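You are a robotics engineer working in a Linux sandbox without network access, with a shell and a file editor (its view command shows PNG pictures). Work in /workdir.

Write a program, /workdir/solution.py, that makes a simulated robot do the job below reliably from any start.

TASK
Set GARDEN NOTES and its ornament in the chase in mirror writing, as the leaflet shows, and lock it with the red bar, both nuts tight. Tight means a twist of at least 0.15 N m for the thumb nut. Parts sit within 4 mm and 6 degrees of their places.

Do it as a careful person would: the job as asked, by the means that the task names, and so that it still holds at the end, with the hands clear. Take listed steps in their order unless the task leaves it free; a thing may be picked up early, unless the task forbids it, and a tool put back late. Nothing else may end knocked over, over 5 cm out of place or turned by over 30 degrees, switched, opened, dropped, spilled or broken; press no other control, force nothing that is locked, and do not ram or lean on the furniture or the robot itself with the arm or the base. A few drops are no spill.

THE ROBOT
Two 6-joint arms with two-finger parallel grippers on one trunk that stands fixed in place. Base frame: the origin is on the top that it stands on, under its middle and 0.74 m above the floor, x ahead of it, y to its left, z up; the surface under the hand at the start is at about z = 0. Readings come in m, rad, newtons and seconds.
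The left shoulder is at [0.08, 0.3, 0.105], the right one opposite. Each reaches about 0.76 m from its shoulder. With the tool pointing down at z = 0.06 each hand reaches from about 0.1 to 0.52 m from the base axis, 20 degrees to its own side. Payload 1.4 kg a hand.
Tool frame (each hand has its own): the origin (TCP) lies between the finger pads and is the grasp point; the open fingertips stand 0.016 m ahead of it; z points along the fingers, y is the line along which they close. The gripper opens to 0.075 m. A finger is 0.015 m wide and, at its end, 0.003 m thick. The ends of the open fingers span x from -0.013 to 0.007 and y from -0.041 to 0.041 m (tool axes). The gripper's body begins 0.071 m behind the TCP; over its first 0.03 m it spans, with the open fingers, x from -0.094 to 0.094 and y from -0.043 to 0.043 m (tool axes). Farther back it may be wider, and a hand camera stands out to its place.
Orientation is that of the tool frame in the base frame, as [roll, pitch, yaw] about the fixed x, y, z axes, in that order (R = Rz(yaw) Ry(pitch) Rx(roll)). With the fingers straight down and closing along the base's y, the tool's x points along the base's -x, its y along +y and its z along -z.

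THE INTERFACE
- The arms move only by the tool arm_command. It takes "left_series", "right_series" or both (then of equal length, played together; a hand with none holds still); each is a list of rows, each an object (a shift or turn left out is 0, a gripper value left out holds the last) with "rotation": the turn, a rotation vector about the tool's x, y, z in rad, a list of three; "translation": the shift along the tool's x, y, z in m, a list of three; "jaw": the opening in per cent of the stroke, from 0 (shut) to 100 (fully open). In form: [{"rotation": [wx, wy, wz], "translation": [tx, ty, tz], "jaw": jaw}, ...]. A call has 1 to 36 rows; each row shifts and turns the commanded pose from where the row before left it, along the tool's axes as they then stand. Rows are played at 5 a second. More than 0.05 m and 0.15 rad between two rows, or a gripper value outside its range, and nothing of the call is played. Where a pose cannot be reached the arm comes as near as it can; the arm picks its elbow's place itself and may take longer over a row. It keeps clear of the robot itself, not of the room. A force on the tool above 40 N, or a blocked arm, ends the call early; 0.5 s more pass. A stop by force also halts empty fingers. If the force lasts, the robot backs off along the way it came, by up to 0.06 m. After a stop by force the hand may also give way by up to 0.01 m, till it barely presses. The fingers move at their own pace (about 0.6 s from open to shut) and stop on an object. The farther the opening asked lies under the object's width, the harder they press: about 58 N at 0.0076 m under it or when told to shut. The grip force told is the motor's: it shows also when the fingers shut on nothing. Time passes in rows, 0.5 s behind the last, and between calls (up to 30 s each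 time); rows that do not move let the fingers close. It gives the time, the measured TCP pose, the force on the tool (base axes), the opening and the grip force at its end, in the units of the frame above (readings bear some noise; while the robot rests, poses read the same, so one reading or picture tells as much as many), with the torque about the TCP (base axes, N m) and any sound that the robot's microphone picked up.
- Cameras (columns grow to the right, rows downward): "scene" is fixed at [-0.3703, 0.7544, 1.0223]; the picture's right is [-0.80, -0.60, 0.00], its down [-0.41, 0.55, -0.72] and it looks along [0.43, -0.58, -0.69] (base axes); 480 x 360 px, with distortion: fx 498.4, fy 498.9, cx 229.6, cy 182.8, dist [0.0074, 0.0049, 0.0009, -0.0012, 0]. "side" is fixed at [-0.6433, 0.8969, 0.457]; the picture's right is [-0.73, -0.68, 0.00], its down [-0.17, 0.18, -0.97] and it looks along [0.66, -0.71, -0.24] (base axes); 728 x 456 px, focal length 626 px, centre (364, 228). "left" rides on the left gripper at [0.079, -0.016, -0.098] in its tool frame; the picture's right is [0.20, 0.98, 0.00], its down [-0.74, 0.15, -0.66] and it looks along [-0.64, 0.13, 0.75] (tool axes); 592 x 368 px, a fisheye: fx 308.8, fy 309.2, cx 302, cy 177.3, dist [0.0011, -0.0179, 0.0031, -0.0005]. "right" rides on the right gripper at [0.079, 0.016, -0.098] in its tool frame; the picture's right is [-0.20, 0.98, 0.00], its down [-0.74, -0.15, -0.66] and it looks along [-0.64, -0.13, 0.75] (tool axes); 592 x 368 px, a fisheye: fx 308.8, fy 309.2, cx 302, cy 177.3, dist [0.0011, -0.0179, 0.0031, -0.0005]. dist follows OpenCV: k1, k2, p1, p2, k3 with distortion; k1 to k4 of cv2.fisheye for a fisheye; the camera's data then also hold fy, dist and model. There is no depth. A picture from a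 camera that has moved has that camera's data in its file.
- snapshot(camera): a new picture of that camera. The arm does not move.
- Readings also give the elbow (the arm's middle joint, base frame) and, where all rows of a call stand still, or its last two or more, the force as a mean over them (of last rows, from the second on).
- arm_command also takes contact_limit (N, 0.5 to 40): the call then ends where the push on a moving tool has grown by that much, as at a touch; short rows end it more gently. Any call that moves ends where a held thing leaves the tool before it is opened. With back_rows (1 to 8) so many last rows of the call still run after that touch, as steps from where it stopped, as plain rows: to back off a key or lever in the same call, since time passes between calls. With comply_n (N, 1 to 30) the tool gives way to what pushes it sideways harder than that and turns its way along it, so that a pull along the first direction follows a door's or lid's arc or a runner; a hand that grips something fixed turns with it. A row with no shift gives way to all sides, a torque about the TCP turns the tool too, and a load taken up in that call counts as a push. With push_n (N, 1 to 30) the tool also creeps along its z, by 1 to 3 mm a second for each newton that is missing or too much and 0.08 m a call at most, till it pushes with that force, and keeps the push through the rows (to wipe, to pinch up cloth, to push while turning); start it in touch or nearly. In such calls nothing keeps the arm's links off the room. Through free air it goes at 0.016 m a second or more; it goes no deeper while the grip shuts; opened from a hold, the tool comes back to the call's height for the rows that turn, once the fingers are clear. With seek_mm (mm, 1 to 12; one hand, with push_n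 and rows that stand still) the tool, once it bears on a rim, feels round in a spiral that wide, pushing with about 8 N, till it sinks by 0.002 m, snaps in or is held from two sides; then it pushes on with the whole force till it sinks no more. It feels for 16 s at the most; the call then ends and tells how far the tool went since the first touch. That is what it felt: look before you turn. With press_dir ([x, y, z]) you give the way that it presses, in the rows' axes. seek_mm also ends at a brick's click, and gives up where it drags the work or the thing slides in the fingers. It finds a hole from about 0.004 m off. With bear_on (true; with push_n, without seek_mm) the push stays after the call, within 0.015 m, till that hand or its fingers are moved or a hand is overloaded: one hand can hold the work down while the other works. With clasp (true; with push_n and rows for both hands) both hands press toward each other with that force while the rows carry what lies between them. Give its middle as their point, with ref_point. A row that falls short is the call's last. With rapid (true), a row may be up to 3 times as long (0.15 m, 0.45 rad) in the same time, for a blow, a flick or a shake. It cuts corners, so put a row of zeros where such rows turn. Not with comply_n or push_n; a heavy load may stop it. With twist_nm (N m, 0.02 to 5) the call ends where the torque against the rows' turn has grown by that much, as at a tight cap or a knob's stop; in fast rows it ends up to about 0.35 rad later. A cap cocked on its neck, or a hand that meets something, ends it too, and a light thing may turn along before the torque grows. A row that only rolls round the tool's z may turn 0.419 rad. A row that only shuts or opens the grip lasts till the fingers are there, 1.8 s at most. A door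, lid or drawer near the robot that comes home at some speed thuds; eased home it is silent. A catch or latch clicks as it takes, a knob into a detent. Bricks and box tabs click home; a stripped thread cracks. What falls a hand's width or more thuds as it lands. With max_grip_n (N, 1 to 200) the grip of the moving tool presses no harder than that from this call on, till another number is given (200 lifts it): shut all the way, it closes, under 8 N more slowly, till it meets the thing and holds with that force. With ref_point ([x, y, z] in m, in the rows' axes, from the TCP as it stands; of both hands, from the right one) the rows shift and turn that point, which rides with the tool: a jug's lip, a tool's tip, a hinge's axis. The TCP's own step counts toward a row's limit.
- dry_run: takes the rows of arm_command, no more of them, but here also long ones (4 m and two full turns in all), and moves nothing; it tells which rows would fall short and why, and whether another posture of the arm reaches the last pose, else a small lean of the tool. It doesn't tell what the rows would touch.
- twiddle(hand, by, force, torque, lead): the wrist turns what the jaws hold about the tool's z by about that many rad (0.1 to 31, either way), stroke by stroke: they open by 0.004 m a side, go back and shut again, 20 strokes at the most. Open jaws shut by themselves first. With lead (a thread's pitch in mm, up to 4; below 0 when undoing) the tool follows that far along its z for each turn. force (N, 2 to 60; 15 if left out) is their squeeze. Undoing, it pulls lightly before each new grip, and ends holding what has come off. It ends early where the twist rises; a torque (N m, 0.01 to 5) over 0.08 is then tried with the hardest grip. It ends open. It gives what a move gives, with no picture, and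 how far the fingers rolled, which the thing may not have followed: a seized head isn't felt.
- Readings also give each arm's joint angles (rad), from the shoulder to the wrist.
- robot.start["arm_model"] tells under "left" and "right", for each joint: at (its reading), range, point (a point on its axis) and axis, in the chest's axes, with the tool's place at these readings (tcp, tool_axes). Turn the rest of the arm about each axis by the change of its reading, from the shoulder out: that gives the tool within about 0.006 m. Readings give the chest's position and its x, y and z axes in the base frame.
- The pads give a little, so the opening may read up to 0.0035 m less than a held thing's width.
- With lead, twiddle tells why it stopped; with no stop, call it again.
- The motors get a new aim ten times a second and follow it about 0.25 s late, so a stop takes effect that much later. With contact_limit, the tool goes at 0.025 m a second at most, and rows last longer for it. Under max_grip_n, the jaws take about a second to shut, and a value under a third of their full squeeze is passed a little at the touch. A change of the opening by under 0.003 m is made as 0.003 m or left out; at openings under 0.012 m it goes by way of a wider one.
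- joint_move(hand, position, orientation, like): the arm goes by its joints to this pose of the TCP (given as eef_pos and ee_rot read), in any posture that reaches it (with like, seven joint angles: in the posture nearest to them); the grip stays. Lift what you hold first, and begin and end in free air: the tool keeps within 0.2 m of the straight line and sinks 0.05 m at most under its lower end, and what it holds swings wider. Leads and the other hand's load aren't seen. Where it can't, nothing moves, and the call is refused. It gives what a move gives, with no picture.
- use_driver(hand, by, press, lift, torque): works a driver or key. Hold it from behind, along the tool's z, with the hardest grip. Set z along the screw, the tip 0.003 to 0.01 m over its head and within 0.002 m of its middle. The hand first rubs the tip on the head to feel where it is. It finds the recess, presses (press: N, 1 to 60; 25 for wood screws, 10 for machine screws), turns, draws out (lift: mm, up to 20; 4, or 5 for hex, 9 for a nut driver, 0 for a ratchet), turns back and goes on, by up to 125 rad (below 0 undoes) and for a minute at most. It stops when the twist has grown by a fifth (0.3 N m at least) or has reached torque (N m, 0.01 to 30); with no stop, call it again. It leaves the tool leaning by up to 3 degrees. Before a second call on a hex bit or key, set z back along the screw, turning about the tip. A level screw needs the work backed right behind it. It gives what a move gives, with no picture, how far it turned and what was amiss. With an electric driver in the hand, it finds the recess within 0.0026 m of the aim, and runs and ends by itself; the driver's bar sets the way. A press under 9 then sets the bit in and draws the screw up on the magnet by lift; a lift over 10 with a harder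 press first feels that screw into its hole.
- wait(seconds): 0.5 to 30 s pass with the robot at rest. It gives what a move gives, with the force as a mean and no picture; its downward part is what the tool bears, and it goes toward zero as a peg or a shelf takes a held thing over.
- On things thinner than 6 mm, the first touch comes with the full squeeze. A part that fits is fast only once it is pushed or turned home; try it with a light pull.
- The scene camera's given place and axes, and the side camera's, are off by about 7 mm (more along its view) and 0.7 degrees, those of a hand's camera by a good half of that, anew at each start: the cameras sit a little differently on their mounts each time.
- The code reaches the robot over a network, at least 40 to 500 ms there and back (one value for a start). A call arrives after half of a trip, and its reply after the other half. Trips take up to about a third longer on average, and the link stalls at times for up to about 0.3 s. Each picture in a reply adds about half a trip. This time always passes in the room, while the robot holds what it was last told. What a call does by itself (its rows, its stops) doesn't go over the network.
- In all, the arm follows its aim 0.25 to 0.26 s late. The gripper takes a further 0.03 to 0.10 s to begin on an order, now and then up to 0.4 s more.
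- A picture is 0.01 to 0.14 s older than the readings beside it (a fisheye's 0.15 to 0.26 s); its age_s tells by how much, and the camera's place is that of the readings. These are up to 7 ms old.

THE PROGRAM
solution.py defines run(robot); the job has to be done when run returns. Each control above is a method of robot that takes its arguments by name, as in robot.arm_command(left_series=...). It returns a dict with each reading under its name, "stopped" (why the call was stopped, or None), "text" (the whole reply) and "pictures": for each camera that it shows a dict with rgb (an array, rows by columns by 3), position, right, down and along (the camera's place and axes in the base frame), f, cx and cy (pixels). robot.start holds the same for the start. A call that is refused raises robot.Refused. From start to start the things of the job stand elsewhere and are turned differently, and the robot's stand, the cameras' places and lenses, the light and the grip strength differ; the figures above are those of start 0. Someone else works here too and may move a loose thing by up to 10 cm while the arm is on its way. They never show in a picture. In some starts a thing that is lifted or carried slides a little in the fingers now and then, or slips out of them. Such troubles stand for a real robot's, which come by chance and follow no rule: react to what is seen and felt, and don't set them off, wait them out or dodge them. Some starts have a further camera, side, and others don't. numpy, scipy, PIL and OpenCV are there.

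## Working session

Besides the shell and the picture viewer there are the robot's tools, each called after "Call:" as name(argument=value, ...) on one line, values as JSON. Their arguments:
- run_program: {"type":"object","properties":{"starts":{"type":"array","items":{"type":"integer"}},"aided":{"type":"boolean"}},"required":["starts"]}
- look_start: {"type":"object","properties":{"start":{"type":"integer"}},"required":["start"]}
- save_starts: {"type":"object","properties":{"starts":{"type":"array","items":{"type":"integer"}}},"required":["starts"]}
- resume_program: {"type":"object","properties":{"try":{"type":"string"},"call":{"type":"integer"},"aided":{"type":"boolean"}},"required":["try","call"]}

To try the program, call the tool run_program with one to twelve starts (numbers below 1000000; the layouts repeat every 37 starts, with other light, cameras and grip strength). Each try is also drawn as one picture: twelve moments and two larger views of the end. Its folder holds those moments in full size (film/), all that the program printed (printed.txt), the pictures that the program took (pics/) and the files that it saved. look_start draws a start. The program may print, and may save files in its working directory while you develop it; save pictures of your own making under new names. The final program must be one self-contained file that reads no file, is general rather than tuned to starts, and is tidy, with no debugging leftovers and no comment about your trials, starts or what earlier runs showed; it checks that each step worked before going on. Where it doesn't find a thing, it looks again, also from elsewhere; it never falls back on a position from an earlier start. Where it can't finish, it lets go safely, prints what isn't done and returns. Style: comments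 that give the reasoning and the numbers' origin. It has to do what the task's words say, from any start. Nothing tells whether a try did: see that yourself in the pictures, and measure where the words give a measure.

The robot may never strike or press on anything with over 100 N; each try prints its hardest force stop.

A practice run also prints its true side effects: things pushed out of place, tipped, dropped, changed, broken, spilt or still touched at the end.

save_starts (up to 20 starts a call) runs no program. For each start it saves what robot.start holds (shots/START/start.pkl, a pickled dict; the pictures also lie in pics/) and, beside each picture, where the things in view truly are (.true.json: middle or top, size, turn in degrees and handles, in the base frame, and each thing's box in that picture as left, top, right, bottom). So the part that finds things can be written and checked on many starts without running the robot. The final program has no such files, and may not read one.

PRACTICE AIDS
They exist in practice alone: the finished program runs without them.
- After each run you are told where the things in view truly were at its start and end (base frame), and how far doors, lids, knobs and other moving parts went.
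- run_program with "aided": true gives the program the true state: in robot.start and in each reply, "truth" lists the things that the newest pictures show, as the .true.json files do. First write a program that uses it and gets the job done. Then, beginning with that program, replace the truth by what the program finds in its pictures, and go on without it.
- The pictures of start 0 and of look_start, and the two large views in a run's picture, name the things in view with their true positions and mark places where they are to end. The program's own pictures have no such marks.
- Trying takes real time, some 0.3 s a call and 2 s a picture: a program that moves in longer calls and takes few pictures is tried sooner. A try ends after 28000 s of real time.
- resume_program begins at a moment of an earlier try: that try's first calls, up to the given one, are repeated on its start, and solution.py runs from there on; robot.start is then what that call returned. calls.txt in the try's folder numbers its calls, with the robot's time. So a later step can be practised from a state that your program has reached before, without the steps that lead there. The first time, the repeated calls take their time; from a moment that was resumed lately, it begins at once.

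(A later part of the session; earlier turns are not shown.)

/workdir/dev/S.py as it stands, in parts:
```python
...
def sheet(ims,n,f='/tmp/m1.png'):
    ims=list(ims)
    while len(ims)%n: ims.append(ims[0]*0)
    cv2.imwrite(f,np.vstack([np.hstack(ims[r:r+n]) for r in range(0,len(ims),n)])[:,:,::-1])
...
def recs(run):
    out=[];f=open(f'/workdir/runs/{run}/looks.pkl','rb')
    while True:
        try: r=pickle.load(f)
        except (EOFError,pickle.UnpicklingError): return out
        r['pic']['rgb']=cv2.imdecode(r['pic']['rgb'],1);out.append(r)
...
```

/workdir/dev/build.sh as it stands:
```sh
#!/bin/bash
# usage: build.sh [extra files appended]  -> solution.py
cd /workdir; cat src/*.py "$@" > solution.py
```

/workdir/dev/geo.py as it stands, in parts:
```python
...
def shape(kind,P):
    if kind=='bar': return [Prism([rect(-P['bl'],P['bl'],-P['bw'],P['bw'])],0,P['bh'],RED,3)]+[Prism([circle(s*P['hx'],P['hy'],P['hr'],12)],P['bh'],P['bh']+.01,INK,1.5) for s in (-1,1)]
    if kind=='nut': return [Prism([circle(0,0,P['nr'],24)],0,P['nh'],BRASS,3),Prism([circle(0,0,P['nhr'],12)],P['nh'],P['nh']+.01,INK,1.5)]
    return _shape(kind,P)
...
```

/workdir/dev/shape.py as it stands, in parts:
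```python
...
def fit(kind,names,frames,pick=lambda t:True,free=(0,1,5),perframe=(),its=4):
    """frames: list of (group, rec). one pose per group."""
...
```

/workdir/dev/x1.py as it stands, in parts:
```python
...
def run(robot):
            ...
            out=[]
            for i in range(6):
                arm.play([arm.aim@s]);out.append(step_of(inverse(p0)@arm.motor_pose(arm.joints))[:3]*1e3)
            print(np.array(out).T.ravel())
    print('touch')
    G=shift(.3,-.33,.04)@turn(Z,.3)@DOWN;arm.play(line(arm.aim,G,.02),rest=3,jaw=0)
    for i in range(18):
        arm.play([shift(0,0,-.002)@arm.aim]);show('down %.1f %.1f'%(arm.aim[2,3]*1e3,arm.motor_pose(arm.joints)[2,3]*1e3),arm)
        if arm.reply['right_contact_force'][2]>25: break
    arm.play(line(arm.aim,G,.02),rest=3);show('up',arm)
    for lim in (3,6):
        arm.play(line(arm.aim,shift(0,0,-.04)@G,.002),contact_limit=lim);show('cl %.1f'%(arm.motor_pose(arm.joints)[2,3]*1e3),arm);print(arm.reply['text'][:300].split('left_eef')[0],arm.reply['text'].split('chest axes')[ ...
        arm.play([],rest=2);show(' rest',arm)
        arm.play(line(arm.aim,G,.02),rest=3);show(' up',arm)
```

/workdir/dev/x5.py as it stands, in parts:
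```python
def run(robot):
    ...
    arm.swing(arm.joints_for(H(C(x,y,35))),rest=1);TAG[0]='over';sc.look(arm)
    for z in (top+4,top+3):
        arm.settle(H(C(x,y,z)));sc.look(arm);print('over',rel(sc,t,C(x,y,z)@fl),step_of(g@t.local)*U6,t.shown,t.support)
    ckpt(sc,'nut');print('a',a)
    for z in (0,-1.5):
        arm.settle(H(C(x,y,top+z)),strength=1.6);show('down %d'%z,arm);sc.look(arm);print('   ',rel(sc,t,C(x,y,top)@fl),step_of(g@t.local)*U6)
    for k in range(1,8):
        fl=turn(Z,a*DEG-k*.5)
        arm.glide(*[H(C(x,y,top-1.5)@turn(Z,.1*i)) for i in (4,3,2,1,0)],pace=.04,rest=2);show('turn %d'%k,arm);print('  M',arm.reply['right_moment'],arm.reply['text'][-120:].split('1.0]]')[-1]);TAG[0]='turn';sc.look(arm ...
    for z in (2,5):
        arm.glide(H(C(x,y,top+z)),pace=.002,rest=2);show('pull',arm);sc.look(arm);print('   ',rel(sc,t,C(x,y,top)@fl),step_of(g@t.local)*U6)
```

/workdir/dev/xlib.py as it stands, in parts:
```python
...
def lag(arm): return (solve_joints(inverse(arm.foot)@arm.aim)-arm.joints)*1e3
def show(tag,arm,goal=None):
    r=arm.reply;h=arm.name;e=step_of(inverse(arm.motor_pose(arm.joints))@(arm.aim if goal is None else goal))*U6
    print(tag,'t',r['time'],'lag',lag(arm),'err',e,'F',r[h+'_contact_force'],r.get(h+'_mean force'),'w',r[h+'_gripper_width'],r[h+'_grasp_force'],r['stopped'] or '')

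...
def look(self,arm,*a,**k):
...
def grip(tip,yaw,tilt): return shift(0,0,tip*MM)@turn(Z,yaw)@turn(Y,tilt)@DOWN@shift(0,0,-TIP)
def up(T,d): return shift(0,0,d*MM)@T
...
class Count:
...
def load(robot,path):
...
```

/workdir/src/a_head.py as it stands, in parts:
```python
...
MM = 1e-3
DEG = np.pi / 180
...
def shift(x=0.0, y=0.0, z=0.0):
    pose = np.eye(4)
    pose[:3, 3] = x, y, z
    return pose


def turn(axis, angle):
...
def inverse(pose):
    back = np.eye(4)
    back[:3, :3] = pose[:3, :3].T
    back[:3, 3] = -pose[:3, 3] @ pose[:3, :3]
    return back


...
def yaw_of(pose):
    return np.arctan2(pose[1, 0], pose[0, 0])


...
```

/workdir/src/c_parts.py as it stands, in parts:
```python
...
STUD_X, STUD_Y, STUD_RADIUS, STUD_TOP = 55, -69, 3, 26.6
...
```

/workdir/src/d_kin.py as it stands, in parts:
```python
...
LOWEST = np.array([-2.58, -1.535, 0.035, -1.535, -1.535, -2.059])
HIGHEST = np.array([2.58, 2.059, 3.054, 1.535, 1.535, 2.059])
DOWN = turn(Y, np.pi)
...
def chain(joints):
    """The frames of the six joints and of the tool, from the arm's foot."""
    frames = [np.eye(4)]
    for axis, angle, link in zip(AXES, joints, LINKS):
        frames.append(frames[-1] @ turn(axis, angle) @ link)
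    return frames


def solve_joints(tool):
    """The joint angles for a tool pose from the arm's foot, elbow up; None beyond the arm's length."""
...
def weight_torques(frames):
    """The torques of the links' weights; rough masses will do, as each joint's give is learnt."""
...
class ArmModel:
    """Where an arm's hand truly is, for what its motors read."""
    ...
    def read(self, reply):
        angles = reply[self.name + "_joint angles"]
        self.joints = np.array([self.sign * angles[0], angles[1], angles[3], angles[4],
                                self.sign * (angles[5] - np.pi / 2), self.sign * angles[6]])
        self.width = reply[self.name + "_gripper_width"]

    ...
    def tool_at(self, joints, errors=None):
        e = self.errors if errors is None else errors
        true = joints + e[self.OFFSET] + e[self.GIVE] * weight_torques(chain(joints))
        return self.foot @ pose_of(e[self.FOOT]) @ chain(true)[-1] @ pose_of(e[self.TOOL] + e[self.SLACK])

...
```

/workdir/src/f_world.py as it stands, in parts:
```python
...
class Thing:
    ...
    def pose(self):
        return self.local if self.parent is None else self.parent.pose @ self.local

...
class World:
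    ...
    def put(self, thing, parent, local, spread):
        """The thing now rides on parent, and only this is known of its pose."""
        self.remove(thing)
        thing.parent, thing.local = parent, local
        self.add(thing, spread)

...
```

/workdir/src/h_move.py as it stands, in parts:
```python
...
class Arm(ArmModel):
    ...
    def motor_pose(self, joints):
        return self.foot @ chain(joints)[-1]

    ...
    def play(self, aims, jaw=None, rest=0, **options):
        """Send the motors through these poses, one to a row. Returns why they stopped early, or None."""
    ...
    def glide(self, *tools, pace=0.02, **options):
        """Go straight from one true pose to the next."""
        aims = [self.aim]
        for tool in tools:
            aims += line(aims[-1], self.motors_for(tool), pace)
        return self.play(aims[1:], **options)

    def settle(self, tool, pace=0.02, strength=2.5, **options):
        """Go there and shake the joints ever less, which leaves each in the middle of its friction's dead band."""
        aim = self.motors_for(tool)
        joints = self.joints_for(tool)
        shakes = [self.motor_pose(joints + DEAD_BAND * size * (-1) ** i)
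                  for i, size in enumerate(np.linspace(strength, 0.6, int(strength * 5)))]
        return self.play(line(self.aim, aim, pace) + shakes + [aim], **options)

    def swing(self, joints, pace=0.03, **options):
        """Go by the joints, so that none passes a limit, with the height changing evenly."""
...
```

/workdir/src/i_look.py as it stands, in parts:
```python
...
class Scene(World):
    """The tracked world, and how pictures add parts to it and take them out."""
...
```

```bash
cd /workdir; cut -c1-220 runs/014_start0/printed.txt | tail -n +14
```

```text
PLACED bar [  0.9 -68.8   7.6  -0.   -0.  180. ] 101 0.24 None
near err [ -1.3   0.3 -11.1  -0.1   0.1   0. ]
at err [-2.8  1.1 -0.7 -0.1 -0.5  0. ]
shut t 69.3 lag [ 0.7  0.6  1.5  6.8  2.2 -1.7] err [ 2.1 -0.2  0.2  0.1  0.5 -0.1] F [2.5, 3.3, 3.8] [0.62, 1.43, 2.7] w 0.0216 57.4 
lift t 70.8 lag [ -1.1 -16.3  13.3   2.   -0.   -1.1] err [ 2.8 -0.7 -3.7  0.  -0.1  0. ] F [0.4, -0.1, -1.6] None w 0.0216 58.2 
held [-2.5  0.  -0.2  0.   0.5  0. ] [-2.7  0.   0.2 -0.   0.5  0. ] 30 0.84
over [ 2.  -0.5 -1.2 -0.  -0.5 -0.2] [-2.9  0.   0.4 -0.   0.3  0. ] 27 0.8578494646344628
over [ 2.1  0.1 -1.7  0.2 -0.3  0. ] [-3.   0.1  0.5 -0.   0.3  0. ] 27 0.8617950237983033
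CKPT nut call 48
a 250
down 0 t 86.0 lag [ 0.  -1.6  5.9 -6.8  6.  -0.4] err [ 0.8  0.5  0.6  0.   0.4 -0. ] F [-1.4, -2.0, 2.6] None w 0.0216 57.6 
    [ 1.7 -0.3  1.2  0.1 -0.4  0. ] [-3.   0.1  0.6  0.   0.3  0. ]
down -1 t 89.0 lag [ -1.6   3.4   5.9 -10.6   4.4  -2.3] err [ 1.2  0.1  2.2 -0.   0.3 -0. ] F [-1.2, 1.1, 11.7] None w 0.0216 57.8 
    [ 1.4 -0.3  1.2 -0.  -0.2  0.1] [-3.1  0.2  0.6  0.   0.3  0. ]
turn 1 t 91.5 lag [-3.   2.6 -3.2  1.7 -0.1 11.8] err [ 0.9  0.1  0.1 -0.1  0.   0.8] F [-0.9, -3.1, 0.1] [-0.56, -1.69, 0.67] w 0.0216 58.6 
  M [0.02, 0.08, 0.04] 
    [-0.4  0.  -1.7  0.1  0.3  0.7] [-3.1  0.1  0.7  0.1  0.3 -0. ]
turn 2 t 93.9 lag [-1.3 -2.6  0.9 -3.1 -3.  11.4] err [-0.4  0.  -0.4  0.1 -0.3  0.7] F [-1.2, -2.9, -2.2] [-0.72, -2.36, -1.86] w 0.0216 57.7 
  M [0.14, -0.12, 0.07] 
    [-0.4  0.4 -1.7  0.1  0.3  0.6] [-3.2  0.1  0.8  0.1  0.5 -0. ]
turn 3 t 96.3 lag [-3.1 -0.9 -0.  -2.3 -1.  16.2] err [-0.1 -0.3 -0.2  0.1 -0.2  1.1] F [-0.3, -2.5, -2.1] [-1.33, -2.96, -2.47] w 0.0216 58.2 
  M [-0.03, 0.12, 0.03] 
    [-0.4  0.8 -1.9 -0.1  0.4  1. ] [-3.2  0.1  0.8  0.1  0.6  0. ]
turn 4 t 98.8 lag [-1.7  1.  -5.   2.   1.6 14.4] err [-1.  -0.3 -0.8  0.1 -0.1  0.9] F [-2.5, -2.0, -1.9] [-1.96, -1.79, -2.09] w 0.0216 58.1 
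  M [-0.06, 0.01, 0.04] 
    [-0.9  0.7 -1.9  0.1  0.1  1.1] [-3.2  0.1  0.8  0.1  0.6 -0. ]
turn 5 t 101.2 lag [-4.7 -4.1  4.  -5.9  1.4 16.9] err [-1.1 -0.8 -0.2 -0.  -0.4  1.2] F [2.4, 0.5, 2.2] [2.06, 1.0, 1.85] w 0.0216 58.0 
  M [0.16, 0.05, 0.06] 
    [-1.1  0.8 -2.5 -0.1  0.2  1.1] [-3.3  0.1  0.8  0.1  0.8  0. ]
turn 6 t 103.7 lag [ -1.4 -10.9   9.   -4.6   3.1  16.2] err [-0.1 -0.6 -1.2 -0.1 -0.4  1. ] F [1.9, 0.8, 2.5] [1.29, 0.47, 1.73] w 0.0216 57.7 
  M [0.2, -0.08, 0.05] 
    [-0.6  0.5 -2.5 -0.2  0.6  1.2] [-3.3  0.2  0.8  0.1  0.8  0. ]
turn 7 t 106.1 lag [-2.5 -2.9 -1.4  5.4  0.6  7.8] err [-0.8 -0.4 -1.2  0.1 -0.   0.6] F [2.9, 1.3, 2.8] [2.47, 1.31, 3.14] w 0.0216 58.2 
  M [-0.12, 0.01, 0.07] 
    [-0.9  0.5 -2.3  0.   0.2  0.4] [-3.2  0.1  0.8  0.1  0.9  0. ]
pull t 107.9 lag [-0.9 -7.9 -6.5 12.   2.3  2.6] err [-0.7 -0.2 -3.9 -0.1 -0.2  0.2] F [-1.6, -0.1, -7.5] [-1.45, 0.06, -6.74] w 0.0216 58.2 
    [-0.9  0.6 -2.2 -0.   0.3  0.2] [-3.2  0.1  0.8  0.   0.9  0. ]
pull t 109.8 lag [ -1.1  -9.8 -10.6  18.5  -4.8   2.6] err [ 0.3 -0.  -5.8 -0.2  0.2  0.2] F [-1.4, -1.2, -11.2] [-1.72, -0.5, -11.47] w 0.0214 57.7 
    [ 0.4  0.1 -1.5 -0.2 -0.3  0.2] [-3.3  0.1  0.9  0.   0.9  0. ]
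```

```bash
cd /workdir; cat > dev/x6.py <<'E'
def run(robot):
    robot=Count(robot,48);sc=load(robot,'/workdir/runs/014_start0/nut.pkl');arm,left=sc.arms
    ch=[t for t in sc.things if t.kind=='chase'][0];t=[t for t in sc.things if t.parent is arm][0]
    A=lambda h,a:ch.pose@shift(STUD_X*MM,STUD_Y*MM,h*MM)@turn(Z,a)
    H=lambda T:T@inverse(t.local);a0=250*DEG;S=3.5;h=STUD_TOP
    hz=lambda:(inverse(ch.pose)@t.pose)[:3,3]*1e3-[STUD_X,STUD_Y,STUD_TOP]
    for i in range(2): arm.settle(H(A(h+2,a0)),strength=1.6);sc.look(arm);print(hz())
    arm.settle(H(A(h-2,a0)),strength=1.6);show('down',arm);print(hz());h-=2.3
    g=grip(6,0,0)
    for k in range(22):
        st=arm.glide(*[H(A(h-.5*s,a0-S*s)) for s in np.linspace(0,1,26)[1:]],pace=.042,twist_nm=.25)
        r=arm.reply;print(k,'t',r['time'],'h %.1f'%(h-STUD_TOP),hz(),'lag',lag(arm),'F',r['right_contact_force'],'M',r['right_moment'],st)
        if st: 
            print(r['text'][:300]);arm.play([],rest=3);show('rest',arm);print(arm.reply['right_moment'])
        now=yaw_of(inverse(ch.pose)@t.pose);now=a0-(a0-now+.3)%(2*np.pi)+.3;z=hz()[2]+STUD_TOP
        arm.play([],jaw=.032,rest=2)
        sc.put(t,ch,shift(STUD_X*MM,STUD_Y*MM,z*MM),[.0003,.0003,.0015,.01,.01,.001]);
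        if t not in sc.set: sc.set.append(t)
        TAG[0]='open';sc.look(arm);print('    seen',hz(),t.shown,'%.2f'%t.support,'turned %.2f'%(a0-now));h=hz()[2]+STUD_TOP
        if st and k and last: break
        last=st
        arm.glide(*[A(h+.5,a)@g for a in np.linspace(now,a0,26)[1:]],pace=.042);arm.settle(A(h,a0)@g,strength=1.4);sc.look(arm)
        arm.play([],jaw=0,rest=2)
        sc.put(t,arm,inverse(g),[.001,.0004,.001,.01,.02,.01]);t.local=inverse(arm.pose)@A(h,a0);t.local=inverse(g)
    arm.glide(up(arm.pose,40),rest=1);sc.look(arm);print(hz(),t.support)
E
dev/build.sh dev/xlib.py dev/x6.py
cat > /tmp/a.py <<'E'
exec(open('/workdir/dev/shape.py').read())
R=recs('013_start0');R2=recs('014_start0');R3=recs('012_start0')
print([r['tag'] for r in R2])
fit('bar',['BAR_TOP','BAR_WIDTH','BAR_HOLE'],[(0,R[i]) for i in (0,1,2,4,5,6)]+[(1,R2[i]) for i in (0,1,2,4,5,6)],free=(0,1,5),its=3)
fit('bar',[],[(0,R[i]) for i in (16,21,23,27,30)]+[(1,R2[i]) for i in (13,18,19,21,24,27)],free=(0,1,2,3,4,5))
E
time python3 /tmp/a.py
```

```text
['survey', 'survey', 'survey', 'survey', 'hover bar', 'near', 'at', 'lifted', 'over', 'over', 'over', 'over', 'over', 'released', 'hover nut', 'near', 'at', 'lifted', 'over', 'over', 'over', 'over', 'over', 'turn', 'turn', 'turn', 'turn', 'turn', 'turn', 'turn', 'turn', 'turn']
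5 0.9784910404357069 {'BAR_TOP': np.float64(9.8), 'BAR_WIDTH': np.float64(24.0), 'BAR_HOLE': np.float64(3.4)} [0. 0. 0. 0. 0. 0.]
3 0.9556686775007167 {'BAR_TOP': np.float64(9.8), 'BAR_WIDTH': np.float64(23.6), 'BAR_HOLE': np.float64(3.4)} [-0.4  0.   0.   0.   0.   0. ]
2 0.9175544661029637 {'BAR_TOP': np.float64(9.8), 'BAR_WIDTH': np.float64(23.6), 'BAR_HOLE': np.float64(3.6)} [-0.2  0.   0.   0.   0.   0. ]
[0.94 0.97 0.96 0.9  0.88 0.84 0.92 0.96 0.96 0.92 0.9  0.87]
5 0.7842344544190092 {} [-0.8  0.   0.  -1.6  0.   0.   0.   0.   0.8 -1.6  0.   0. ]
3 0.7417288524119768 {} [-0.4  0.   0.  -2.4  0.4  0.  -0.4  0.4  0.8 -0.   0.4  0. ]
2 0.6785950431840937 {} [-0.6  0.   0.  -2.   0.2  0.2 -0.2  0.4  0.8 -0.   0.2  0. ]
2 0.6785950431840937 {} [-0.6  0.   0.  -2.   0.2  0.2 -0.2  0.4  0.8 -0.   0.2  0. ]
[0.21 0.89 0.9  0.87 0.8  0.25 0.07 0.79 0.89 0.92 0.88]
real	0m34.861s
user	0m33.746s
sys	0m0.156s
```

Call:
resume_program(try="014_start0", call=48, aided=true)

```text
start 0: the program ran to its end; ended at 491 s after 162 calls; force stops 0; side effects: none; picture: runs/015_start0/film.png
truly, at the start (base frame, m): type chase middle [0.375, -0.03, 0.013], turned -90.0 degrees; spacing stick middle [0.314, 0.156, 0.007], turned 1.0 degrees; letter g block middle [0.253, -0.224, 0.012], turned -4.0 degrees; letter a block middle [0.477, 0.105, 0.012], turned 167.0 degrees; letter r block middle [0.124, -0.184, 0.012], turned 136.0 degrees; letter d block middle [0.185, 0.041, 0.012], turned -117.0 degrees; letter e block middle [0.271, 0.222, 0.012], turned 113.0 degrees; letter n block middle [0.421, -0.417, 0.012], turned -118.0 degrees; spacing stick middle [0.332, 0.347, 0.007], turned 173.0 degrees; letter n block middle [0.118, -0.011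, 0.012], turned 47.0 degrees; letter o block middle [0.497, -0.15, 0.012], turned -58.0 degrees; letter t block middle [0.423, 0.239, 0.012], turned -170.0 degrees; letter e block middle [0.397, -0.163, 0.012], turned -150.0 degrees; letter s block middle [0.123, -0.074, 0.012], turned -45.0 degrees; leaf block middle [0.242, -0.083, 0.012], turned 63.0 degrees; spacing stick middle [0.457, -0.273, 0.007], turned -78.0 degrees
truly, at the end (base frame, m): type chase middle [0.364, -0.02, 0.013], turned -69.0 degrees; spacing stick middle [0.314, 0.156, 0.007], turned 1.0 degrees; letter g block middle [0.253, -0.224, 0.012], turned -4.0 degrees; letter a block middle [0.477, 0.105, 0.012], turned 167.0 degrees; letter r block middle [0.124, -0.184, 0.012], turned 136.0 degrees; letter d block middle [0.185, 0.041, 0.012], turned -117.0 degrees; letter e block middle [0.271, 0.222, 0.012], turned 113.0 degrees; letter n block middle [0.421, -0.417, 0.012], turned -118.0 degrees; spacing stick middle [0.332, 0.347, 0.007], turned 173.0 degrees; letter n block middle [0.112, -0.009, 0.012], turned 55.0 degrees; letter o block middle [0.497, -0.15, 0.012], turned -58.0 degrees; letter t block middle [0.423, 0.239, 0.012], turned -170.0 degrees; letter e block middle [0.397, -0.163, 0.012], turned -150.0 degrees; letter s block middle [0.123, -0.074, 0.012], turned -45.0 degrees; leaf block middle [0.242, -0.083, 0.012], turned 64.0 degrees; spacing stick middle [0.457, -0.273, 0.007], turned -78.0 degrees
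sked; the commanded pose is now the measured one
time: 283.9
left_eef_pos: [0.1659, 0.2984, 0.1473]
left_ee_rot: [-3.138, 0.04, -3.136]
left_contact_force: [0.0, 0.9, 0.9]
left_moment: [0.0, -0.04, 0.02]
left_gripper_width: 0.0751
left_grasp_force: 0.0
left_joint angles: [0.005, -0.501, 0.0, 2.101, 1.499, 1.567, 0.009]
left_elbow: [-0.0468, 0.2999
rest t 285.2 lag [ 0. -0. -2.  0. -0.  7.] err [-0.3 -0.3 -0.4  0.1 -0.1  0.4] F [2.3, 1.2, -1.9] [1.93, 1.82, -0.52] w 0.0234 53.7 
[-0.02, -0.03, -0.04]
    seen [  0.   -0.  -15.1] 24 0.05 turned 0.87
11 t 302.7 h -15.1 [  2.7  -2.2 -14.9] lag [  0.9  -7.9  12.6 -19.5  -0.6  47.5] F [2.5, 0.1, 3.9] M [-0.05, 0.0, 0.02] None
    seen [ -0.   -0.  -14.9] 28 0.10 turned 3.45
12 t 320.0 h -14.9 [  2.   -3.5 -14.2] lag [ -4.5  -2.1   7.5 -15.7  -2.5  52.4] F [1.6, -0.2, 0.8] M [-0.04, 0.04, 0.0] None
    seen [ -0.   -0.  -14.2] 31 0.07 turned 3.44
13 t 337.5 h -14.2 [  3.6  -2.2 -14. ] lag [  2.3  -4.9   8.8 -16.   -1.3  57.8] F [1.8, -0.8, 3.2] M [-0.04, -0.04, 0.03] None
    seen [ -0.   0. -14.] 26 0.15 turned 3.44
14 t 354.8 h -14.0 [  0.8  -1.7 -14.5] lag [-2.7 -5.4  7.1 -5.8  0.8 53.1] F [2.0, -0.2, 0.7] M [-0.06, -0.04, 0.03] None
    seen [ -0.   -0.  -14.5] 32 0.09 turned 3.44
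15 t 372.2 h -14.5 [  3.3  -1.6 -14.6] lag [  2.6  -6.1   9.2 -15.1  -2.3  46.9] F [-0.2, -1.1, 1.5] M [0.01, -0.01, 0.03] None
    seen [ -0.   -0.  -14.6] 24 0.09 turned 3.46
16 t 389.5 h -14.6 [  1.9  -1.5 -14.7] lag [-0.7 -5.3  8.5 -9.1 -1.7 55.5] F [1.6, -0.6, 3.1] M [0.01, -0.03, 0.01] None
    seen [ -0.   -0.  -14.7] 28 0.06 turned 3.44
17 t 406.8 h -14.7 [  3.6  -2.3 -14.8] lag [ -0.8  -2.7   5.6 -12.7  -6.5  54.4] F [1.5, -0.6, 3.8] M [0.02, -0.01, 0.07] None
    seen [ -0.    0.  -14.8] 30 0.09 turned 3.44
18 t 424.5 h -14.8 [  3.4  -1.6 -14.8] lag [  1.3  -2.7   6.1 -13.2  -5.2  42.4] F [2.4, 0.0, 6.6] M [-0.05, 0.0, 0.03] None
    seen [ -0.    0.  -14.8] 24 0.07 turned 3.46
19 t 442.0 h -14.8 [  2.6   0.  -14.5] lag [ 3.4 -3.9  8.5 -7.6 -2.6 52.6] F [1.9, -0.1, 3.6] M [0.0, -0.03, 0.04] None
    seen [ -0.   -0.  -14.5] 30 0.10 turned 3.45
20 t 459.3 h -14.5 [  3.7  -1.8 -14.7] lag [  1.6  -3.9   6.6 -12.9  -4.7  54.7] F [1.5, -0.9, 5.3] M [0.05, 0.02, 0.05] None
    seen [  0.   -0.  -14.7] 31 0.09 turned 3.45
21 t 477.4 h -14.7 [  3.8  -1.5 -15. ] lag [  2.4 -10.1  13.5 -18.5  -4.4  57.8] F [0.8, 0.0, 4.7] M [-0.01, -0.01, 0.01] None
    seen [  0.  -0. -15.] 21 0.16 turned 3.44
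[-1.1  3.3 23.7] 0.028790039404247215
```

```bash
cd /workdir; grep -v '^left_' runs/015_start0/printed.txt | cut -c1-230 | head -42; cat > /tmp/a.py <<'E'
exec(open('/workdir/dev/S.py').read())
R=recs('015_start0')
def crop(r,k=3): return cv2.resize(r['pic']['rgb'][60:260,190:420],None,fx=k,fy=k,interpolation=cv2.INTER_CUBIC)[::-1,::-1]
sheet([crop(r,1.1) for r in R[1:25]],6)
E
python3 /tmp/a.py
```

```text
[-1.9 -0.5  1.8]
[-2.4  0.   1.8]
down t 92.1 lag [-4.6  5.5  5.  -4.1  0.5 -3.6] err [ 1.   1.6  2.9 -0.4 -0.1  0.1] F [-0.7, 1.5, 9.9] None w 0.0216 58.2 
[-1.9 -0.5  0.8]
0 t 97.8 h -2.3 [-1.  -3.9  0.2] lag [ -1.7   1.6   7.4 -13.2  15.9  38.4] F [0.3, -0.5, 11.4] M [-0.09, -0.01, 0.06] None
    seen [-0.   0.   0.2] 38 0.20 turned 3.46
1 t 115.6 h 0.2 [-6.6 -5.1  1.2] lag [-3.9 -9.8 11.1 -6.5 40.2 32. ] F [-1.3, 1.9, 5.5] M [-0.02, -0.06, 0.04] None
    seen [-0.   0.   1.2] 36 0.15 turned 3.46
2 t 133.1 h 1.2 [-1.  -3.  -1.5] lag [ -5.4 -10.8   2.8  -1.4   6.7  31.5] F [1.2, 1.0, 0.4] M [0.0, 0.03, 0.03] None
    seen [ 0.  -0.  -1.5] 38 0.12 turned 3.46
3 t 150.6 h -1.5 [-0.7 -2.2 -4.6] lag [ -4.7 -10.6   1.8   1.3   3.9  29.3] F [1.8, 2.4, 0.1] M [-0.04, 0.02, 0.03] None
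    seen [-0.  -0.  -4.6] 40 0.07 turned 3.47
4 t 168.0 h -4.6 [ 1.8 -0.3 -5.5] lag [ 0.3 -8.4  9.5 -9.4 -4.1 33.3] F [1.1, -0.2, 4.7] M [-0.03, -0.01, -0.01] None
    seen [-0.  -0.  -5.5] 40 0.08 turned 3.47
5 t 188.5 h -5.5 [ 0.1 -0.1 -9.1] lag [ -4.  -12.5   4.    2.6  -5.7  20.5] F [2.5, 0.0, 0.5] M [0.05, 0.0, 0.08] None
    seen [-0.  -0.  -9.1] 40 0.09 turned 3.48
6 t 208.7 h -9.1 [ -0.9  -1.5 -11. ] lag [-5.4 -7.5  3.4 -0.8  0.5 16.6] F [2.1, -0.2, 3.4] M [0.07, -0.04, 0.02] None
    seen [  0.   0. -11.] 40 0.11 turned 3.48
7 t 229.1 h -11.0 [ -0.5  -1.3 -12. ] lag [-1.8 -3.2  1.1  0.3  4.6 20.4] F [1.8, 0.8, 5.6] M [-0.05, 0.02, 0.08] None
    seen [  0.  -0. -12.] 39 0.15 turned 3.48
8 t 249.3 h -12.0 [ -0.7  -1.4 -13.8] lag [-5.3 -7.7  4.2 -1.5 -0.4 20.2] F [1.7, -0.8, 4.9] M [0.01, -0.02, 0.05] None
    seen [ -0.   -0.  -13.8] 26 0.07 turned 3.47
9 t 269.9 h -13.8 [ -0.6  -1.  -14.1] lag [ 0.3 -7.9  9.8 -9.4  7.1 17.3] F [2.8, 0.2, 5.8] M [-0.11, 0.01, 0.05] None
    seen [  0.   -0.  -14.1] 23 0.08 turned 3.48
10 t 283.9 h -14.1 [  6.5   8.8 -14.7] lag [ 0. -0.  0.  0. -0. -0.] F [2.4, 1.2, -0.2] M [-0.02, 0.0, -0.05] stopped in row 9 (right hand): the torque grew by the amount asked; the commanded pose is now the measured one
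time: 283.9
rest t 285.2 lag [ 0. -0. -2.  0. -0.  7.] err [-0.3 -0.3 -0.4  0.1 -0.1  0.4] F [2.3, 1.2, -1.9] [1.93, 1.82, -0.52] w 0.0234 53.7 
[-0.02, -0.03, -0.04]
    seen [  0.   -0.  -15.1] 24 0.05 turned 0.87
11 t 302.7 h -15.1 [  2.7  -2.2 -14.9] lag [  0.9  -7.9  12.6 -19.5  -0.6  47.5] F [2.5, 0.1, 3.9] M [-0.05, 0.0, 0.02] None
    seen [ -0.   -0.  -14.9] 28 0.10 turned 3.45
12 t 320.0 h -14.9 [  2.   -3.5 -14.2] lag [ -4.5  -2.1   7.5 -15.7  -2.5  52.4] F [1.6, -0.2, 0.8] M [-0.04, 0.04, 0.0] None
    seen [ -0.   -0.  -14.2] 31 0.07 turned 3.44
13 t 337.5 h -14.2 [  3.6  -2.2 -14. ] lag [  2.3  -4.9   8.8 -16.   -1.3  57.8] F [1.8, -0.8, 3.2] M [-0.04, -0.04, 0.03] None
    seen [ -0.   0. -14.] 26 0.15 turned 3.44
14 t 354.8 h -14.0 [  0.8  -1.7 -14.5] lag [-2.7 -5.4  7.1 -5.8  0.8 53.1] F [2.0, -0.2, 0.7] M [-0.06, -0.04, 0.03] None
    seen [ -0.   -0.  -14.5] 32 0.09 turned 3.44
15 t 372.2 h -14.5 [  3.3  -1.6 -14.6] lag [  2.6  -6.1   9.2 -15.1  -2.3  46.9] F [-0.2, -1.1, 1.5] M [0.01, -0.01, 0.03] None
    seen [ -0.   -0.  -14.6] 24 0.09 turned 3.46
16 t 389.5 h -14.6 [  1.9  -1.5 -14.7] lag [-0.7 -5.3  8.5 -9.1 -1.7 55.5] F [1.6, -0.6, 3.1] M [0.01, -0.03, 0.01] None
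    seen [ -0.   -0.  -14.7] 28 0.06 turned 3.44
17 t 406.8 h -14.7 [  3.6  -2.3 -14.8] lag [ -0.8  -2.7   5.6 -12.7  -6.5  54.4] F [1.5, -0.6, 3.8] M [0.02, -0.01, 0.07] None
```

View /tmp/m1.png

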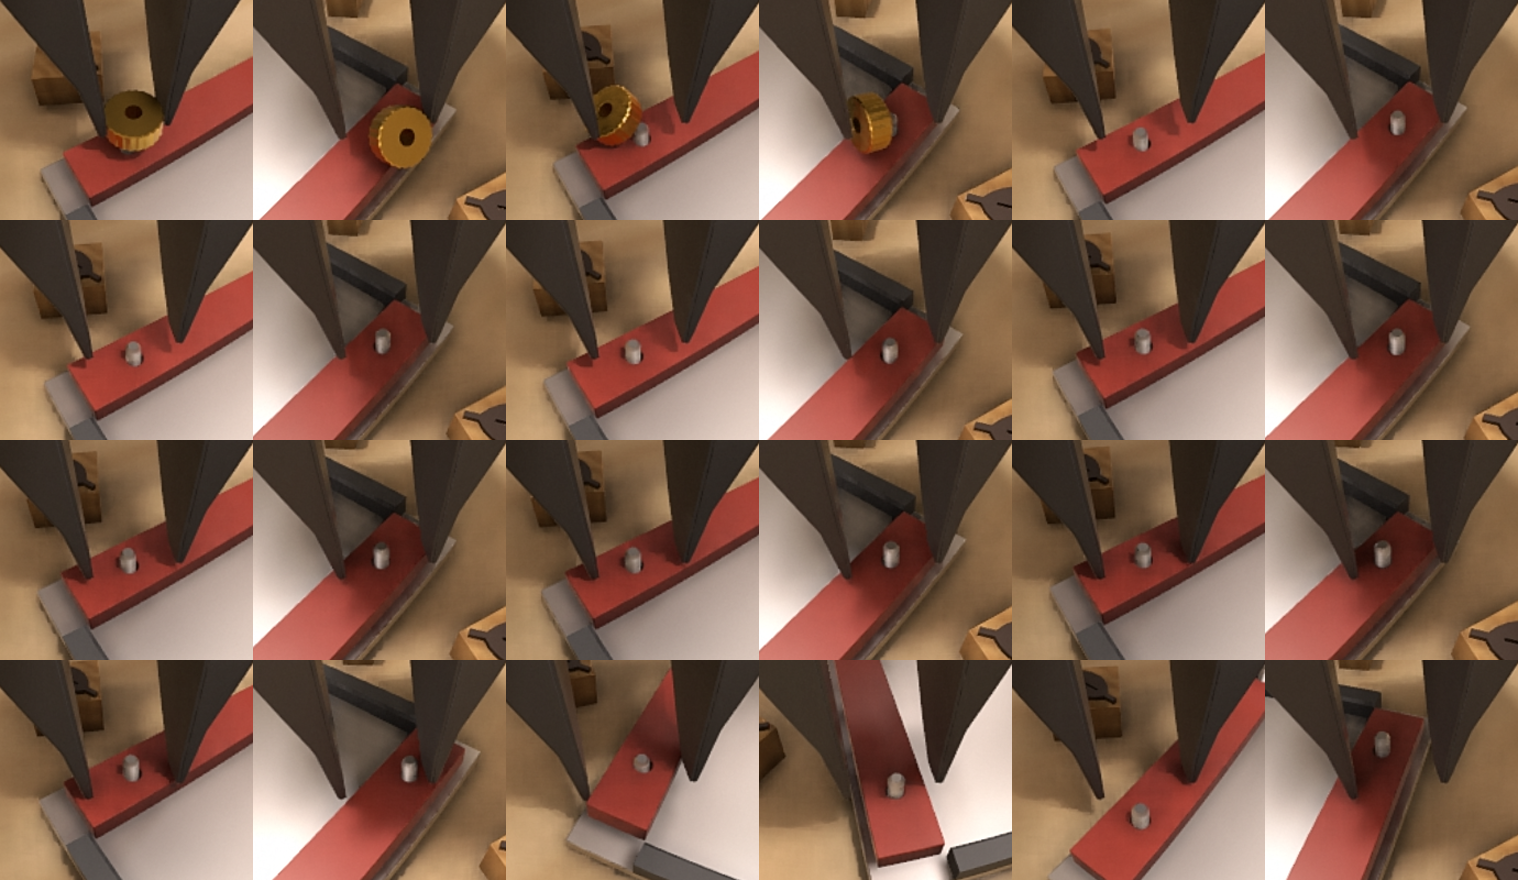

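```bash
cd /workdir
cat > dev/x7.py <<'E'
def run(robot):
    sc=Scene(robot);out=[]
    for arm in sc.arms:
        for r,z,yaw,tilt in ((.34,.13,0,0),(.16,.12,0,0),(.22,.12,60,0),(.28,.12,-80,0),(.38,.13,0,0),(.44,.13,0,0),(.36,.13,70,15),(.3,.17,0,-15)):
            T=arm.foot@shift(r,0,z-.105)@turn(Z,yaw*DEG)@turn(Y,tilt*DEG)@DOWN;q=solve_joints(inverse(arm.foot)@T)
            if q is None or (q>HIGHEST-.05).any() or (q<LOWEST+.05).any(): continue
            arm.swing(q);d=np.array([10,20,20,28,18,25])*1e-3
            for sg in ([1]*6,[-1]*6,[1,-1,1,-1,1,-1],[-1,1,-1,1,-1,1]):
                sg=np.array(sg);arm.play([arm.motor_pose(q-sg*d*s) for s in(1,1,1,.8,.6,.4,.2,0)])
                out.append((arm.name,r,q,sg,{k:v for k,v in arm.reply.items() if k.startswith(arm.name)},arm.joints))
            arm.play([],rest=5);out.append((arm.name,r,q,0*sg,{k:v for k,v in arm.reply.items() if k.startswith(arm.name)},arm.joints))
            for i in range(2): arm.settle(arm.tool_at(q));out.append((arm.name,r,q,0*sg+2,{k:v for k,v in arm.reply.items() if k.startswith(arm.name)},arm.joints))
    pickle.dump(out,open('fric.pkl','wb'))
E
dev/build.sh dev/xlib.py dev/x7.py
```

```text
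(no output)
```

Call:
run_program(starts=[0,41,77], aided=true)

```text
start 0: the program ran to its end; ended at 208 s after 80 calls; force stops 0; side effects: none; picture: runs/016_start0/film.png
truly, at the start (base frame, m): type chase middle [0.375, -0.03, 0.013], turned -90.0 degrees; spacing stick middle [0.314, 0.156, 0.007], turned 1.0 degrees; letter g block middle [0.253, -0.224, 0.012], turned -4.0 degrees; letter a block middle [0.477, 0.105, 0.012], turned 167.0 degrees; letter r block middle [0.124, -0.184, 0.012], turned 136.0 degrees; letter d block middle [0.185, 0.041, 0.012], turned -117.0 degrees; letter e block middle [0.271, 0.222, 0.012], turned 113.0 degrees; letter n block middle [0.421, -0.417, 0.012], turned -118.0 degrees; spacing stick middle [0.332, 0.347, 0.007], turned 173.0 degrees; letter n block middle [0.118, -0.011, 0.012], turned 47.0 degrees; letter o block middle [0.497, -0.15, 0.012], turned -58.0 degrees; letter t block middle [0.423, 0.239, 0.012], turned -170.0 degrees; letter e block middle [0.397, -0.163, 0.012], turned -150.0 degrees; letter s block middle [0.123, -0.074, 0.012], turned -45.0 degrees; leaf block middle [0.242, -0.083, 0.012], turned 63.0 degrees; spacing stick middle [0.457, -0.273, 0.007], turned -78.0 degrees
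truly, at the end (base frame, m): type chase middle [0.375, -0.03, 0.013], turned -90.0 degrees; spacing stick middle [0.314, 0.156, 0.007], turned 1.0 degrees; letter g block middle [0.253, -0.224, 0.012], turned -4.0 degrees; letter a block middle [0.477, 0.105, 0.012], turned 167.0 degrees; letter r block middle [0.124, -0.184, 0.012], turned 136.0 degrees; letter d block middle [0.185, 0.041, 0.012], turned -117.0 degrees; letter e block middle [0.271, 0.222, 0.012], turned 113.0 degrees; letter n block middle [0.421, -0.417, 0.012], turned -118.0 degrees; spacing stick middle [0.332, 0.347, 0.007], turned 173.0 degrees; letter n block middle [0.118, -0.011, 0.012], turned 47.0 degrees; letter o block middle [0.497, -0.15, 0.012], turned -58.0 degrees; letter t block middle [0.423, 0.239, 0.012], turned -170.0 degrees; letter e block middle [0.397, -0.163, 0.012], turned -150.0 degrees; letter s block middle [0.123, -0.074, 0.012], turned -45.0 degrees; leaf block middle [0.242, -0.083, 0.012], turned 63.0 degrees; spacing stick middle [0.457, -0.273, 0.007], turned -78.0 degrees

start 41: the program ran to its end; ended at 227 s after 80 calls; force stops 0; side effects: none; picture: runs/016_start41/film.png
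truly, at the start (base frame, m): type chase middle [0.344, 0.088, 0.013], turned 177.0 degrees; spacing stick middle [0.356, 0.26, 0.007], turned -9.0 degrees; letter g block middle [0.396, -0.379, 0.012], turned 41.0 degrees; letter a block middle [0.482, 0.358, 0.012], turned 12.0 degrees; letter r block middle [0.418, -0.258, 0.012], turned 16.0 degrees; letter d block middle [0.503, 0.224, 0.012], turned -47.0 degrees; letter e block middle [0.223, -0.22, 0.012], turned 129.0 degrees; letter n block middle [0.429, -0.082, 0.012], turned 165.0 degrees; spacing stick middle [0.36, 0.31, 0.007], turned 0.0 degrees; letter n block middle [0.187, 0.258, 0.012], turned -9.0 degrees; letter o block middle [0.499, -0.122, 0.012], turned 175.0 degrees; letter t block middle [0.483, 0.125, 0.012], turned -40.0 degrees; letter e block middle [0.371, -0.057, 0.012], turned -178.0 degrees; letter s block middle [0.088, -0.157, 0.012], turned -4.0 degrees; leaf block middle [0.129, 0.095, 0.012], turned -135.0 degrees; spacing stick middle [0.437, -0.318, 0.007], turned 4.0 degrees
truly, at the end (base frame, m): type chase middle [0.344, 0.088, 0.013], turned 177.0 degrees; spacing stick middle [0.356, 0.26, 0.007], turned -9.0 degrees; letter g block middle [0.396, -0.379, 0.012], turned 41.0 degrees; letter a block middle [0.482, 0.358, 0.012], turned 12.0 degrees; letter r block middle [0.418, -0.258, 0.012], turned 16.0 degrees; letter d block middle [0.503, 0.224, 0.012], turned -47.0 degrees; letter e block middle [0.223, -0.22, 0.012], turned 129.0 degrees; letter n block middle [0.429, -0.082, 0.012], turned 165.0 degrees; spacing stick middle [0.36, 0.31, 0.007], turned 0.0 degrees; letter n block middle [0.187, 0.258, 0.012], turned -9.0 degrees; letter o block middle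 [0.499, -0.122, 0.012], turned 175.0 degrees; letter t block middle [0.483, 0.125, 0.012], turned -40.0 degrees; letter e block middle [0.371, -0.057, 0.012], turned -178.0 degrees; letter s block middle [0.088, -0.157, 0.012], turned -4.0 degrees; leaf block middle [0.129, 0.095, 0.012], turned -135.0 degrees; spacing stick middle [0.437, -0.318, 0.007], turned 4.0 degrees

start 77: the program ran to its end; ended at 210 s after 80 calls; force stops 0; side effects: none; picture: runs/016_start77/film.png
truly, at the start (base frame, m): type chase middle [0.325, -0.03, 0.013], turned -90.0 degrees; spacing stick middle [0.213, 0.203, 0.007], turned -81.0 degrees; letter g block middle [0.172, -0.346, 0.012], turned -26.0 degrees; letter a block middle [0.347, 0.234, 0.012], turned -106.0 degrees; letter r block middle [0.444, -0.114, 0.012], turned -12.0 degrees; letter d block middle [0.141, 0.15, 0.012], turned -100.0 degrees; letter e block middle [0.363, 0.123, 0.012], turned 174.0 degrees; letter n block middle [0.383, -0.262, 0.012], turned 13.0 degrees; spacing stick middle [0.34, 0.305, 0.007], turned 6.0 degrees; letter n block middle [0.414, 0.38, 0.012], turned 167.0 degrees; letter o block middle [0.226, -0.216, 0.012], turned 99.0 degrees; letter t block middle [0.148, 0.312, 0.012], turned -137.0 degrees; letter e block middle [0.151, -0.196, 0.012], turned -65.0 degrees; letter s block middle [0.128, 0.006, 0.012], turned -134.0 degrees; leaf block middle [0.416, 0.218, 0.012], turned -125.0 degrees; spacing stick middle [0.337, -0.323, 0.007], turned -9.0 degrees
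truly, at the end (base frame, m): type chase middle [0.325, -0.03, 0.013], turned -90.0 degrees; spacing stick middle [0.213, 0.203, 0.007], turned -81.0 degrees; letter g block middle [0.172, -0.346, 0.012], turned -26.0 degrees; letter a block middle [0.347, 0.234, 0.012], turned -106.0 degrees; letter r block middle [0.444, -0.114, 0.012], turned -12.0 degrees; letter d block middle [0.141, 0.15, 0.012], turned -100.0 degrees; letter e block middle [0.363, 0.123, 0.012], turned 174.0 degrees; letter n block middle [0.383, -0.262, 0.012], turned 13.0 degrees; spacing stick middle [0.34, 0.305, 0.007], turned 6.0 degrees; letter n block middle [0.414, 0.38, 0.012], turned 167.0 degrees; letter o block middle [0.226, -0.216, 0.012], turned 99.0 degrees; letter t block middle [0.148, 0.312, 0.012], turned -137.0 degrees; letter e block middle [0.151, -0.196, 0.012], turned -65.0 degrees; letter s block middle [0.128, 0.006, 0.012], turned -134.0 degrees; leaf block middle [0.416, 0.218, 0.012], turned -125.0 degrees; spacing stick middle [0.337, -0.323, 0.007], turned -9.0 degrees
```

```bash
cd /workdir; cat > /tmp/a.py <<'E'
exec(open('/workdir/dev/S.py').read())
for run in sorted(glob.glob('runs/016_*')):
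    D=pickle.load(open(run+'/fric.pkl','rb'));print(run);E=[]
    for i in range(0,len(D),7):
        d=D[i:i+7];h=d[0][0];a=ArmModel(h);q=d[0][2]
        def J(x):
            r=x[4];T=shift(*r[h+'_eef_pos']);T[:3,:3]=Rotation.from_euler('xyz',r[h+'_ee_rot']).as_matrix();j=solve_joints(inverse(a.foot)@T);E.append(j-x[5]);return j
        L=np.array([(q-J(x))*1e3 for x in d]);s=np.array([x[3] for x in d[:4]])
        print(h[0],d[0][1],'band',(L[:4]*s).mean(0),'mid',L[:4].mean(0),'dith',L[6],'tau',weight_torques(chain(q))[1:4])
    print('eef-joints',np.mean(E,0)*1e3,np.std(E,0)*1e3)
E
python3 /tmp/a.py
```

```text
runs/016_start0
r 0.34 band [-0.2  5.8  1.5  9.9  6.6 11.1] mid [-0.6 -4.1  0.6  1.3 -1.9 -1.3] dith [-2.6 -2.5  6.5 -3.9 -5.6 -1. ] tau [ 8.9  5.1 -0.2]
r 0.16 band [ 1.   0.3  0.9  8.7  6.6 10.7] mid [ 0.  -3.1  0.9  1.7  0.6 -0.2] dith [-0.5 -5.   4.1 -1.1 -1.6 -2.1] tau [ 2.9  5.2 -0.2]
r 0.22 band [-0.8  4.1  1.7  8.   6.1  9. ] mid [-2.5 -3.   0.9  1.2 -0.2 -2.6] dith [-1.7 -4.1 -0.7  3.  -1.2 -1.3] tau [ 4.3  5.2 -0.1]
r 0.28 band [1.  6.2 2.8 9.9 6.7 9.3] mid [ 0.3 -3.1 -0.   1.7 -0.6  0.2] dith [-0.  -0.7 -4.5  2.4 -3.  -2.3] tau [ 5.9  5.3 -0.1]
r 0.3 band [1.4 1.5 0.5 7.5 7.6 9.9] mid [ 0.7 -1.6 -2.6  4.9  0.8  0.6] dith [-0.2 -2.6  3.5 -0.7 -1.2  1.3] tau [5.9 5.5 0.3]
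l 0.34 band [ 1.6  3.5 -0.2  4.4  6.1 11.5] mid [-0.2 -5.3  2.5 -2.5 -0.4  0.1] dith [ 4.1 -6.   3.9 -4.9 -1.6  0.6] tau [ 8.9  5.1 -0.2]
l 0.16 band [1.3 3.  2.4 7.8 4.8 9.6] mid [-2.1 -2.3  0.8 -1.  -2.2 -2.6] dith [-2.1 -0.  -2.9 -2.1 -3.6 -1.5] tau [ 2.9  5.2 -0.2]
l 0.22 band [-1.   2.8  2.1  6.9  4.5  9.6] mid [-0.1 -4.4  2.3 -1.8  0.  -1.2] dith [-0.9 -4.6  0.2  0.6 -2.1 -0.5] tau [ 4.3  5.2 -0.1]
l 0.28 band [1.9 6.2 1.8 8.8 6.8 9.7] mid [-0.2 -2.9 -0.7  1.  -0.2  2.5] dith [ 3.1 -3.8  0.5 -0.6 -5.6  1.7] tau [ 5.9  5.3 -0.1]
l 0.3 band [-0.1  2.7  1.   8.3  5.6  9.3] mid [ 1.3 -4.4  2.3 -1.2  1.2  2.2] dith [ 1.5 -4.3 -1.  -1.5 -2.1 -2.1] tau [5.9 5.5 0.3]
eef-joints [ 0.1  0.3 -0.4  0.2 -0.1 -0.1] [0.8 0.9 1.  0.8 0.7 1. ]
runs/016_start41
r 0.34 band [0.9 5.8 1.  8.4 6.3 8.2] mid [-0.  -1.6  0.2  0.4 -0.1  1. ] dith [-3.1 -1.4  2.4 -1.  -5.6  0.5] tau [ 8.9  5.1 -0.2]
r 0.16 band [2.2 2.8 1.5 7.6 5.6 7.7] mid [-2.   0.4  0.6 -1.6  0.1 -1. ] dith [-0.1  0.7  0.2  1.1 -3.6 -1.7] tau [ 2.9  5.2 -0.2]
r 0.22 band [ 1.8  2.7  0.5  7.2  7.2 10.6] mid [-0.9 -2.   2.1 -0.8  0.7 -0. ] dith [-1.3  1.4 -1.6  0.2 -2.6  0.1] tau [ 4.3  5.2 -0.1]
r 0.28 band [ 0.1  2.9  5.2  8.   5.6 10.1] mid [-0.7  1.1 -3.7  4.4 -0.8 -0.8] dith [-1.8 -3.1 -1.4  0.1 -4.6 -2.1] tau [ 5.9  5.3 -0.1]
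r 0.3 band [-0.3  4.2 -1.9  9.2  5.5  8.5] mid [-0.4  1.5 -3.2  3.8 -0.5  0.5] dith [ 1.5  1.5 -4.7  1.4 -1.6 -0.1] tau [5.9 5.5 0.3]
l 0.34 band [1.4 4.4 3.3 7.8 6.6 9.3] mid [ 2.3  1.  -1.2  0.7  0.6  1.1] dith [ 2.9 -1.7  0.7 -2.  -1.6 -0.7] tau [ 8.9  5.1 -0.2]
l 0.16 band [-1.1  3.8  3.7  8.6  4.8  8.2] mid [ 1.7  0.  -0.2  1.4 -0.2  0.7] dith [-3.3  1.9  0.2 -0.1 -3.6 -3.9] tau [ 2.9  5.2 -0.2]
l 0.22 band [0.4 1.5 3.5 8.7 5.3 9.5] mid [1.8 0.3 0.3 1.8 1.1 0.9] dith [ 0.6  3.2  2.3 -2.7 -2.3 -1. ] tau [ 4.3  5.2 -0.1]
l 0.28 band [ 0.5  4.7  3.6 10.4  7.4 11.3] mid [ 1.7 -4.3  1.2  1.9 -0.3 -0.4] dith [-0.9  0.2 -4.6  3.6 -2.4 -1.2] tau [ 5.9  5.3 -0.1]
l 0.3 band [ 3.2  4.6  1.  12.2  7.5  8.2] mid [ 2.2 -1.4  0.6  1.3  0.2  2.1] dith [-0.5 -1.8 -1.5  1.6 -1.6  0. ] tau [5.9 5.5 0.3]
eef-joints [-0.1 -0.2 -0.3  0.3 -0.1  0. ] [0.7 1.  1.  1.1 0.7 0.9]
runs/016_start77
r 0.34 band [-0.4  7.2 -0.5 10.9  3.8 11.8] mid [-0.2 -1.5 -2.1  1.6 -1.1  1. ] dith [ 1.2 -1.3 -2.6  0.9 -3.6 -0.4] tau [ 8.9  5.1 -0.2]
r 0.16 band [ 1.   0.3  0.7  8.6  5.6 11.3] mid [ 1.7 -2.7 -0.3  1.   0.1  1.7] dith [-2.4  1.2  0.7 -1.9 -3.6 -2.8] tau [ 2.9  5.2 -0.2]
r 0.22 band [1.1 3.1 3.7 9.2 5.8 6.7] mid [-2.6 -3.5  2.1  0.9 -1.  -1. ] dith [-0.2  0.6 -3.8  1.8 -2.7  1.2] tau [ 4.3  5.2 -0.1]
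r 0.28 band [1.3 4.4 3.1 7.9 6.8 9.3] mid [-0.2 -3.7 -0.7  2.  -0.7  2.8] dith [-0.9 -3.8  3.2  0.4 -4.3  0.8] tau [ 5.9  5.3 -0.1]
r 0.3 band [ 1.9  6.2  1.2 12.3  6.7 11.8] mid [ 1.2 -3.6  0.3  1.5  0.1  2.5] dith [-0.9 -2.9  1.2 -0.1 -1.9 -1.2] tau [5.9 5.5 0.3]
l 0.34 band [ 1.1  3.3  0.9  5.7  5.1 10.1] mid [ 0.8 -1.  -1.3  2.3 -0.4  1.6] dith [ 1.3  0.5 -4.7  2.2 -3.6  1.7] tau [ 8.9  5.1 -0.2]
l 0.16 band [-0.6  4.5  3.   8.1  4.4  8.3] mid [ 2.2 -2.   3.3 -0.3 -0.7  3. ] dith [ 3.3  1.9  1.4 -1.2 -3.6  1.7] tau [ 2.9  5.2 -0.2]
l 0.22 band [0.7 4.6 3.9 8.9 5.1 9.7] mid [ 1.5 -1.5  2.8  0.   0.3  2.8] dith [-2.6 -1.4  1.3  1.9 -6.6  0.8] tau [ 4.3  5.2 -0.1]
l 0.28 band [0.7 3.1 3.5 6.7 4.7 9.3] mid [ 0.2 -2.5  0.9  3.2  0.1  2.9] dith [-1.2 -3.4  1.2  2.  -4.3  2.4] tau [ 5.9  5.3 -0.1]
l 0.3 band [0.9 5.6 2.4 9.3 4.  9.9] mid [ 0.2 -2.8 -0.8  2.3 -0.8  1.4] dith [ 0.   0.6 -1.9  2.5 -3.7 -0.6] tau [5.9 5.5 0.3]
eef-joints [-0.1 -0.  -0.4  0.2  0.1 -0.2] [0.7 0.8 0.9 0.9 0.6 1.1]
```

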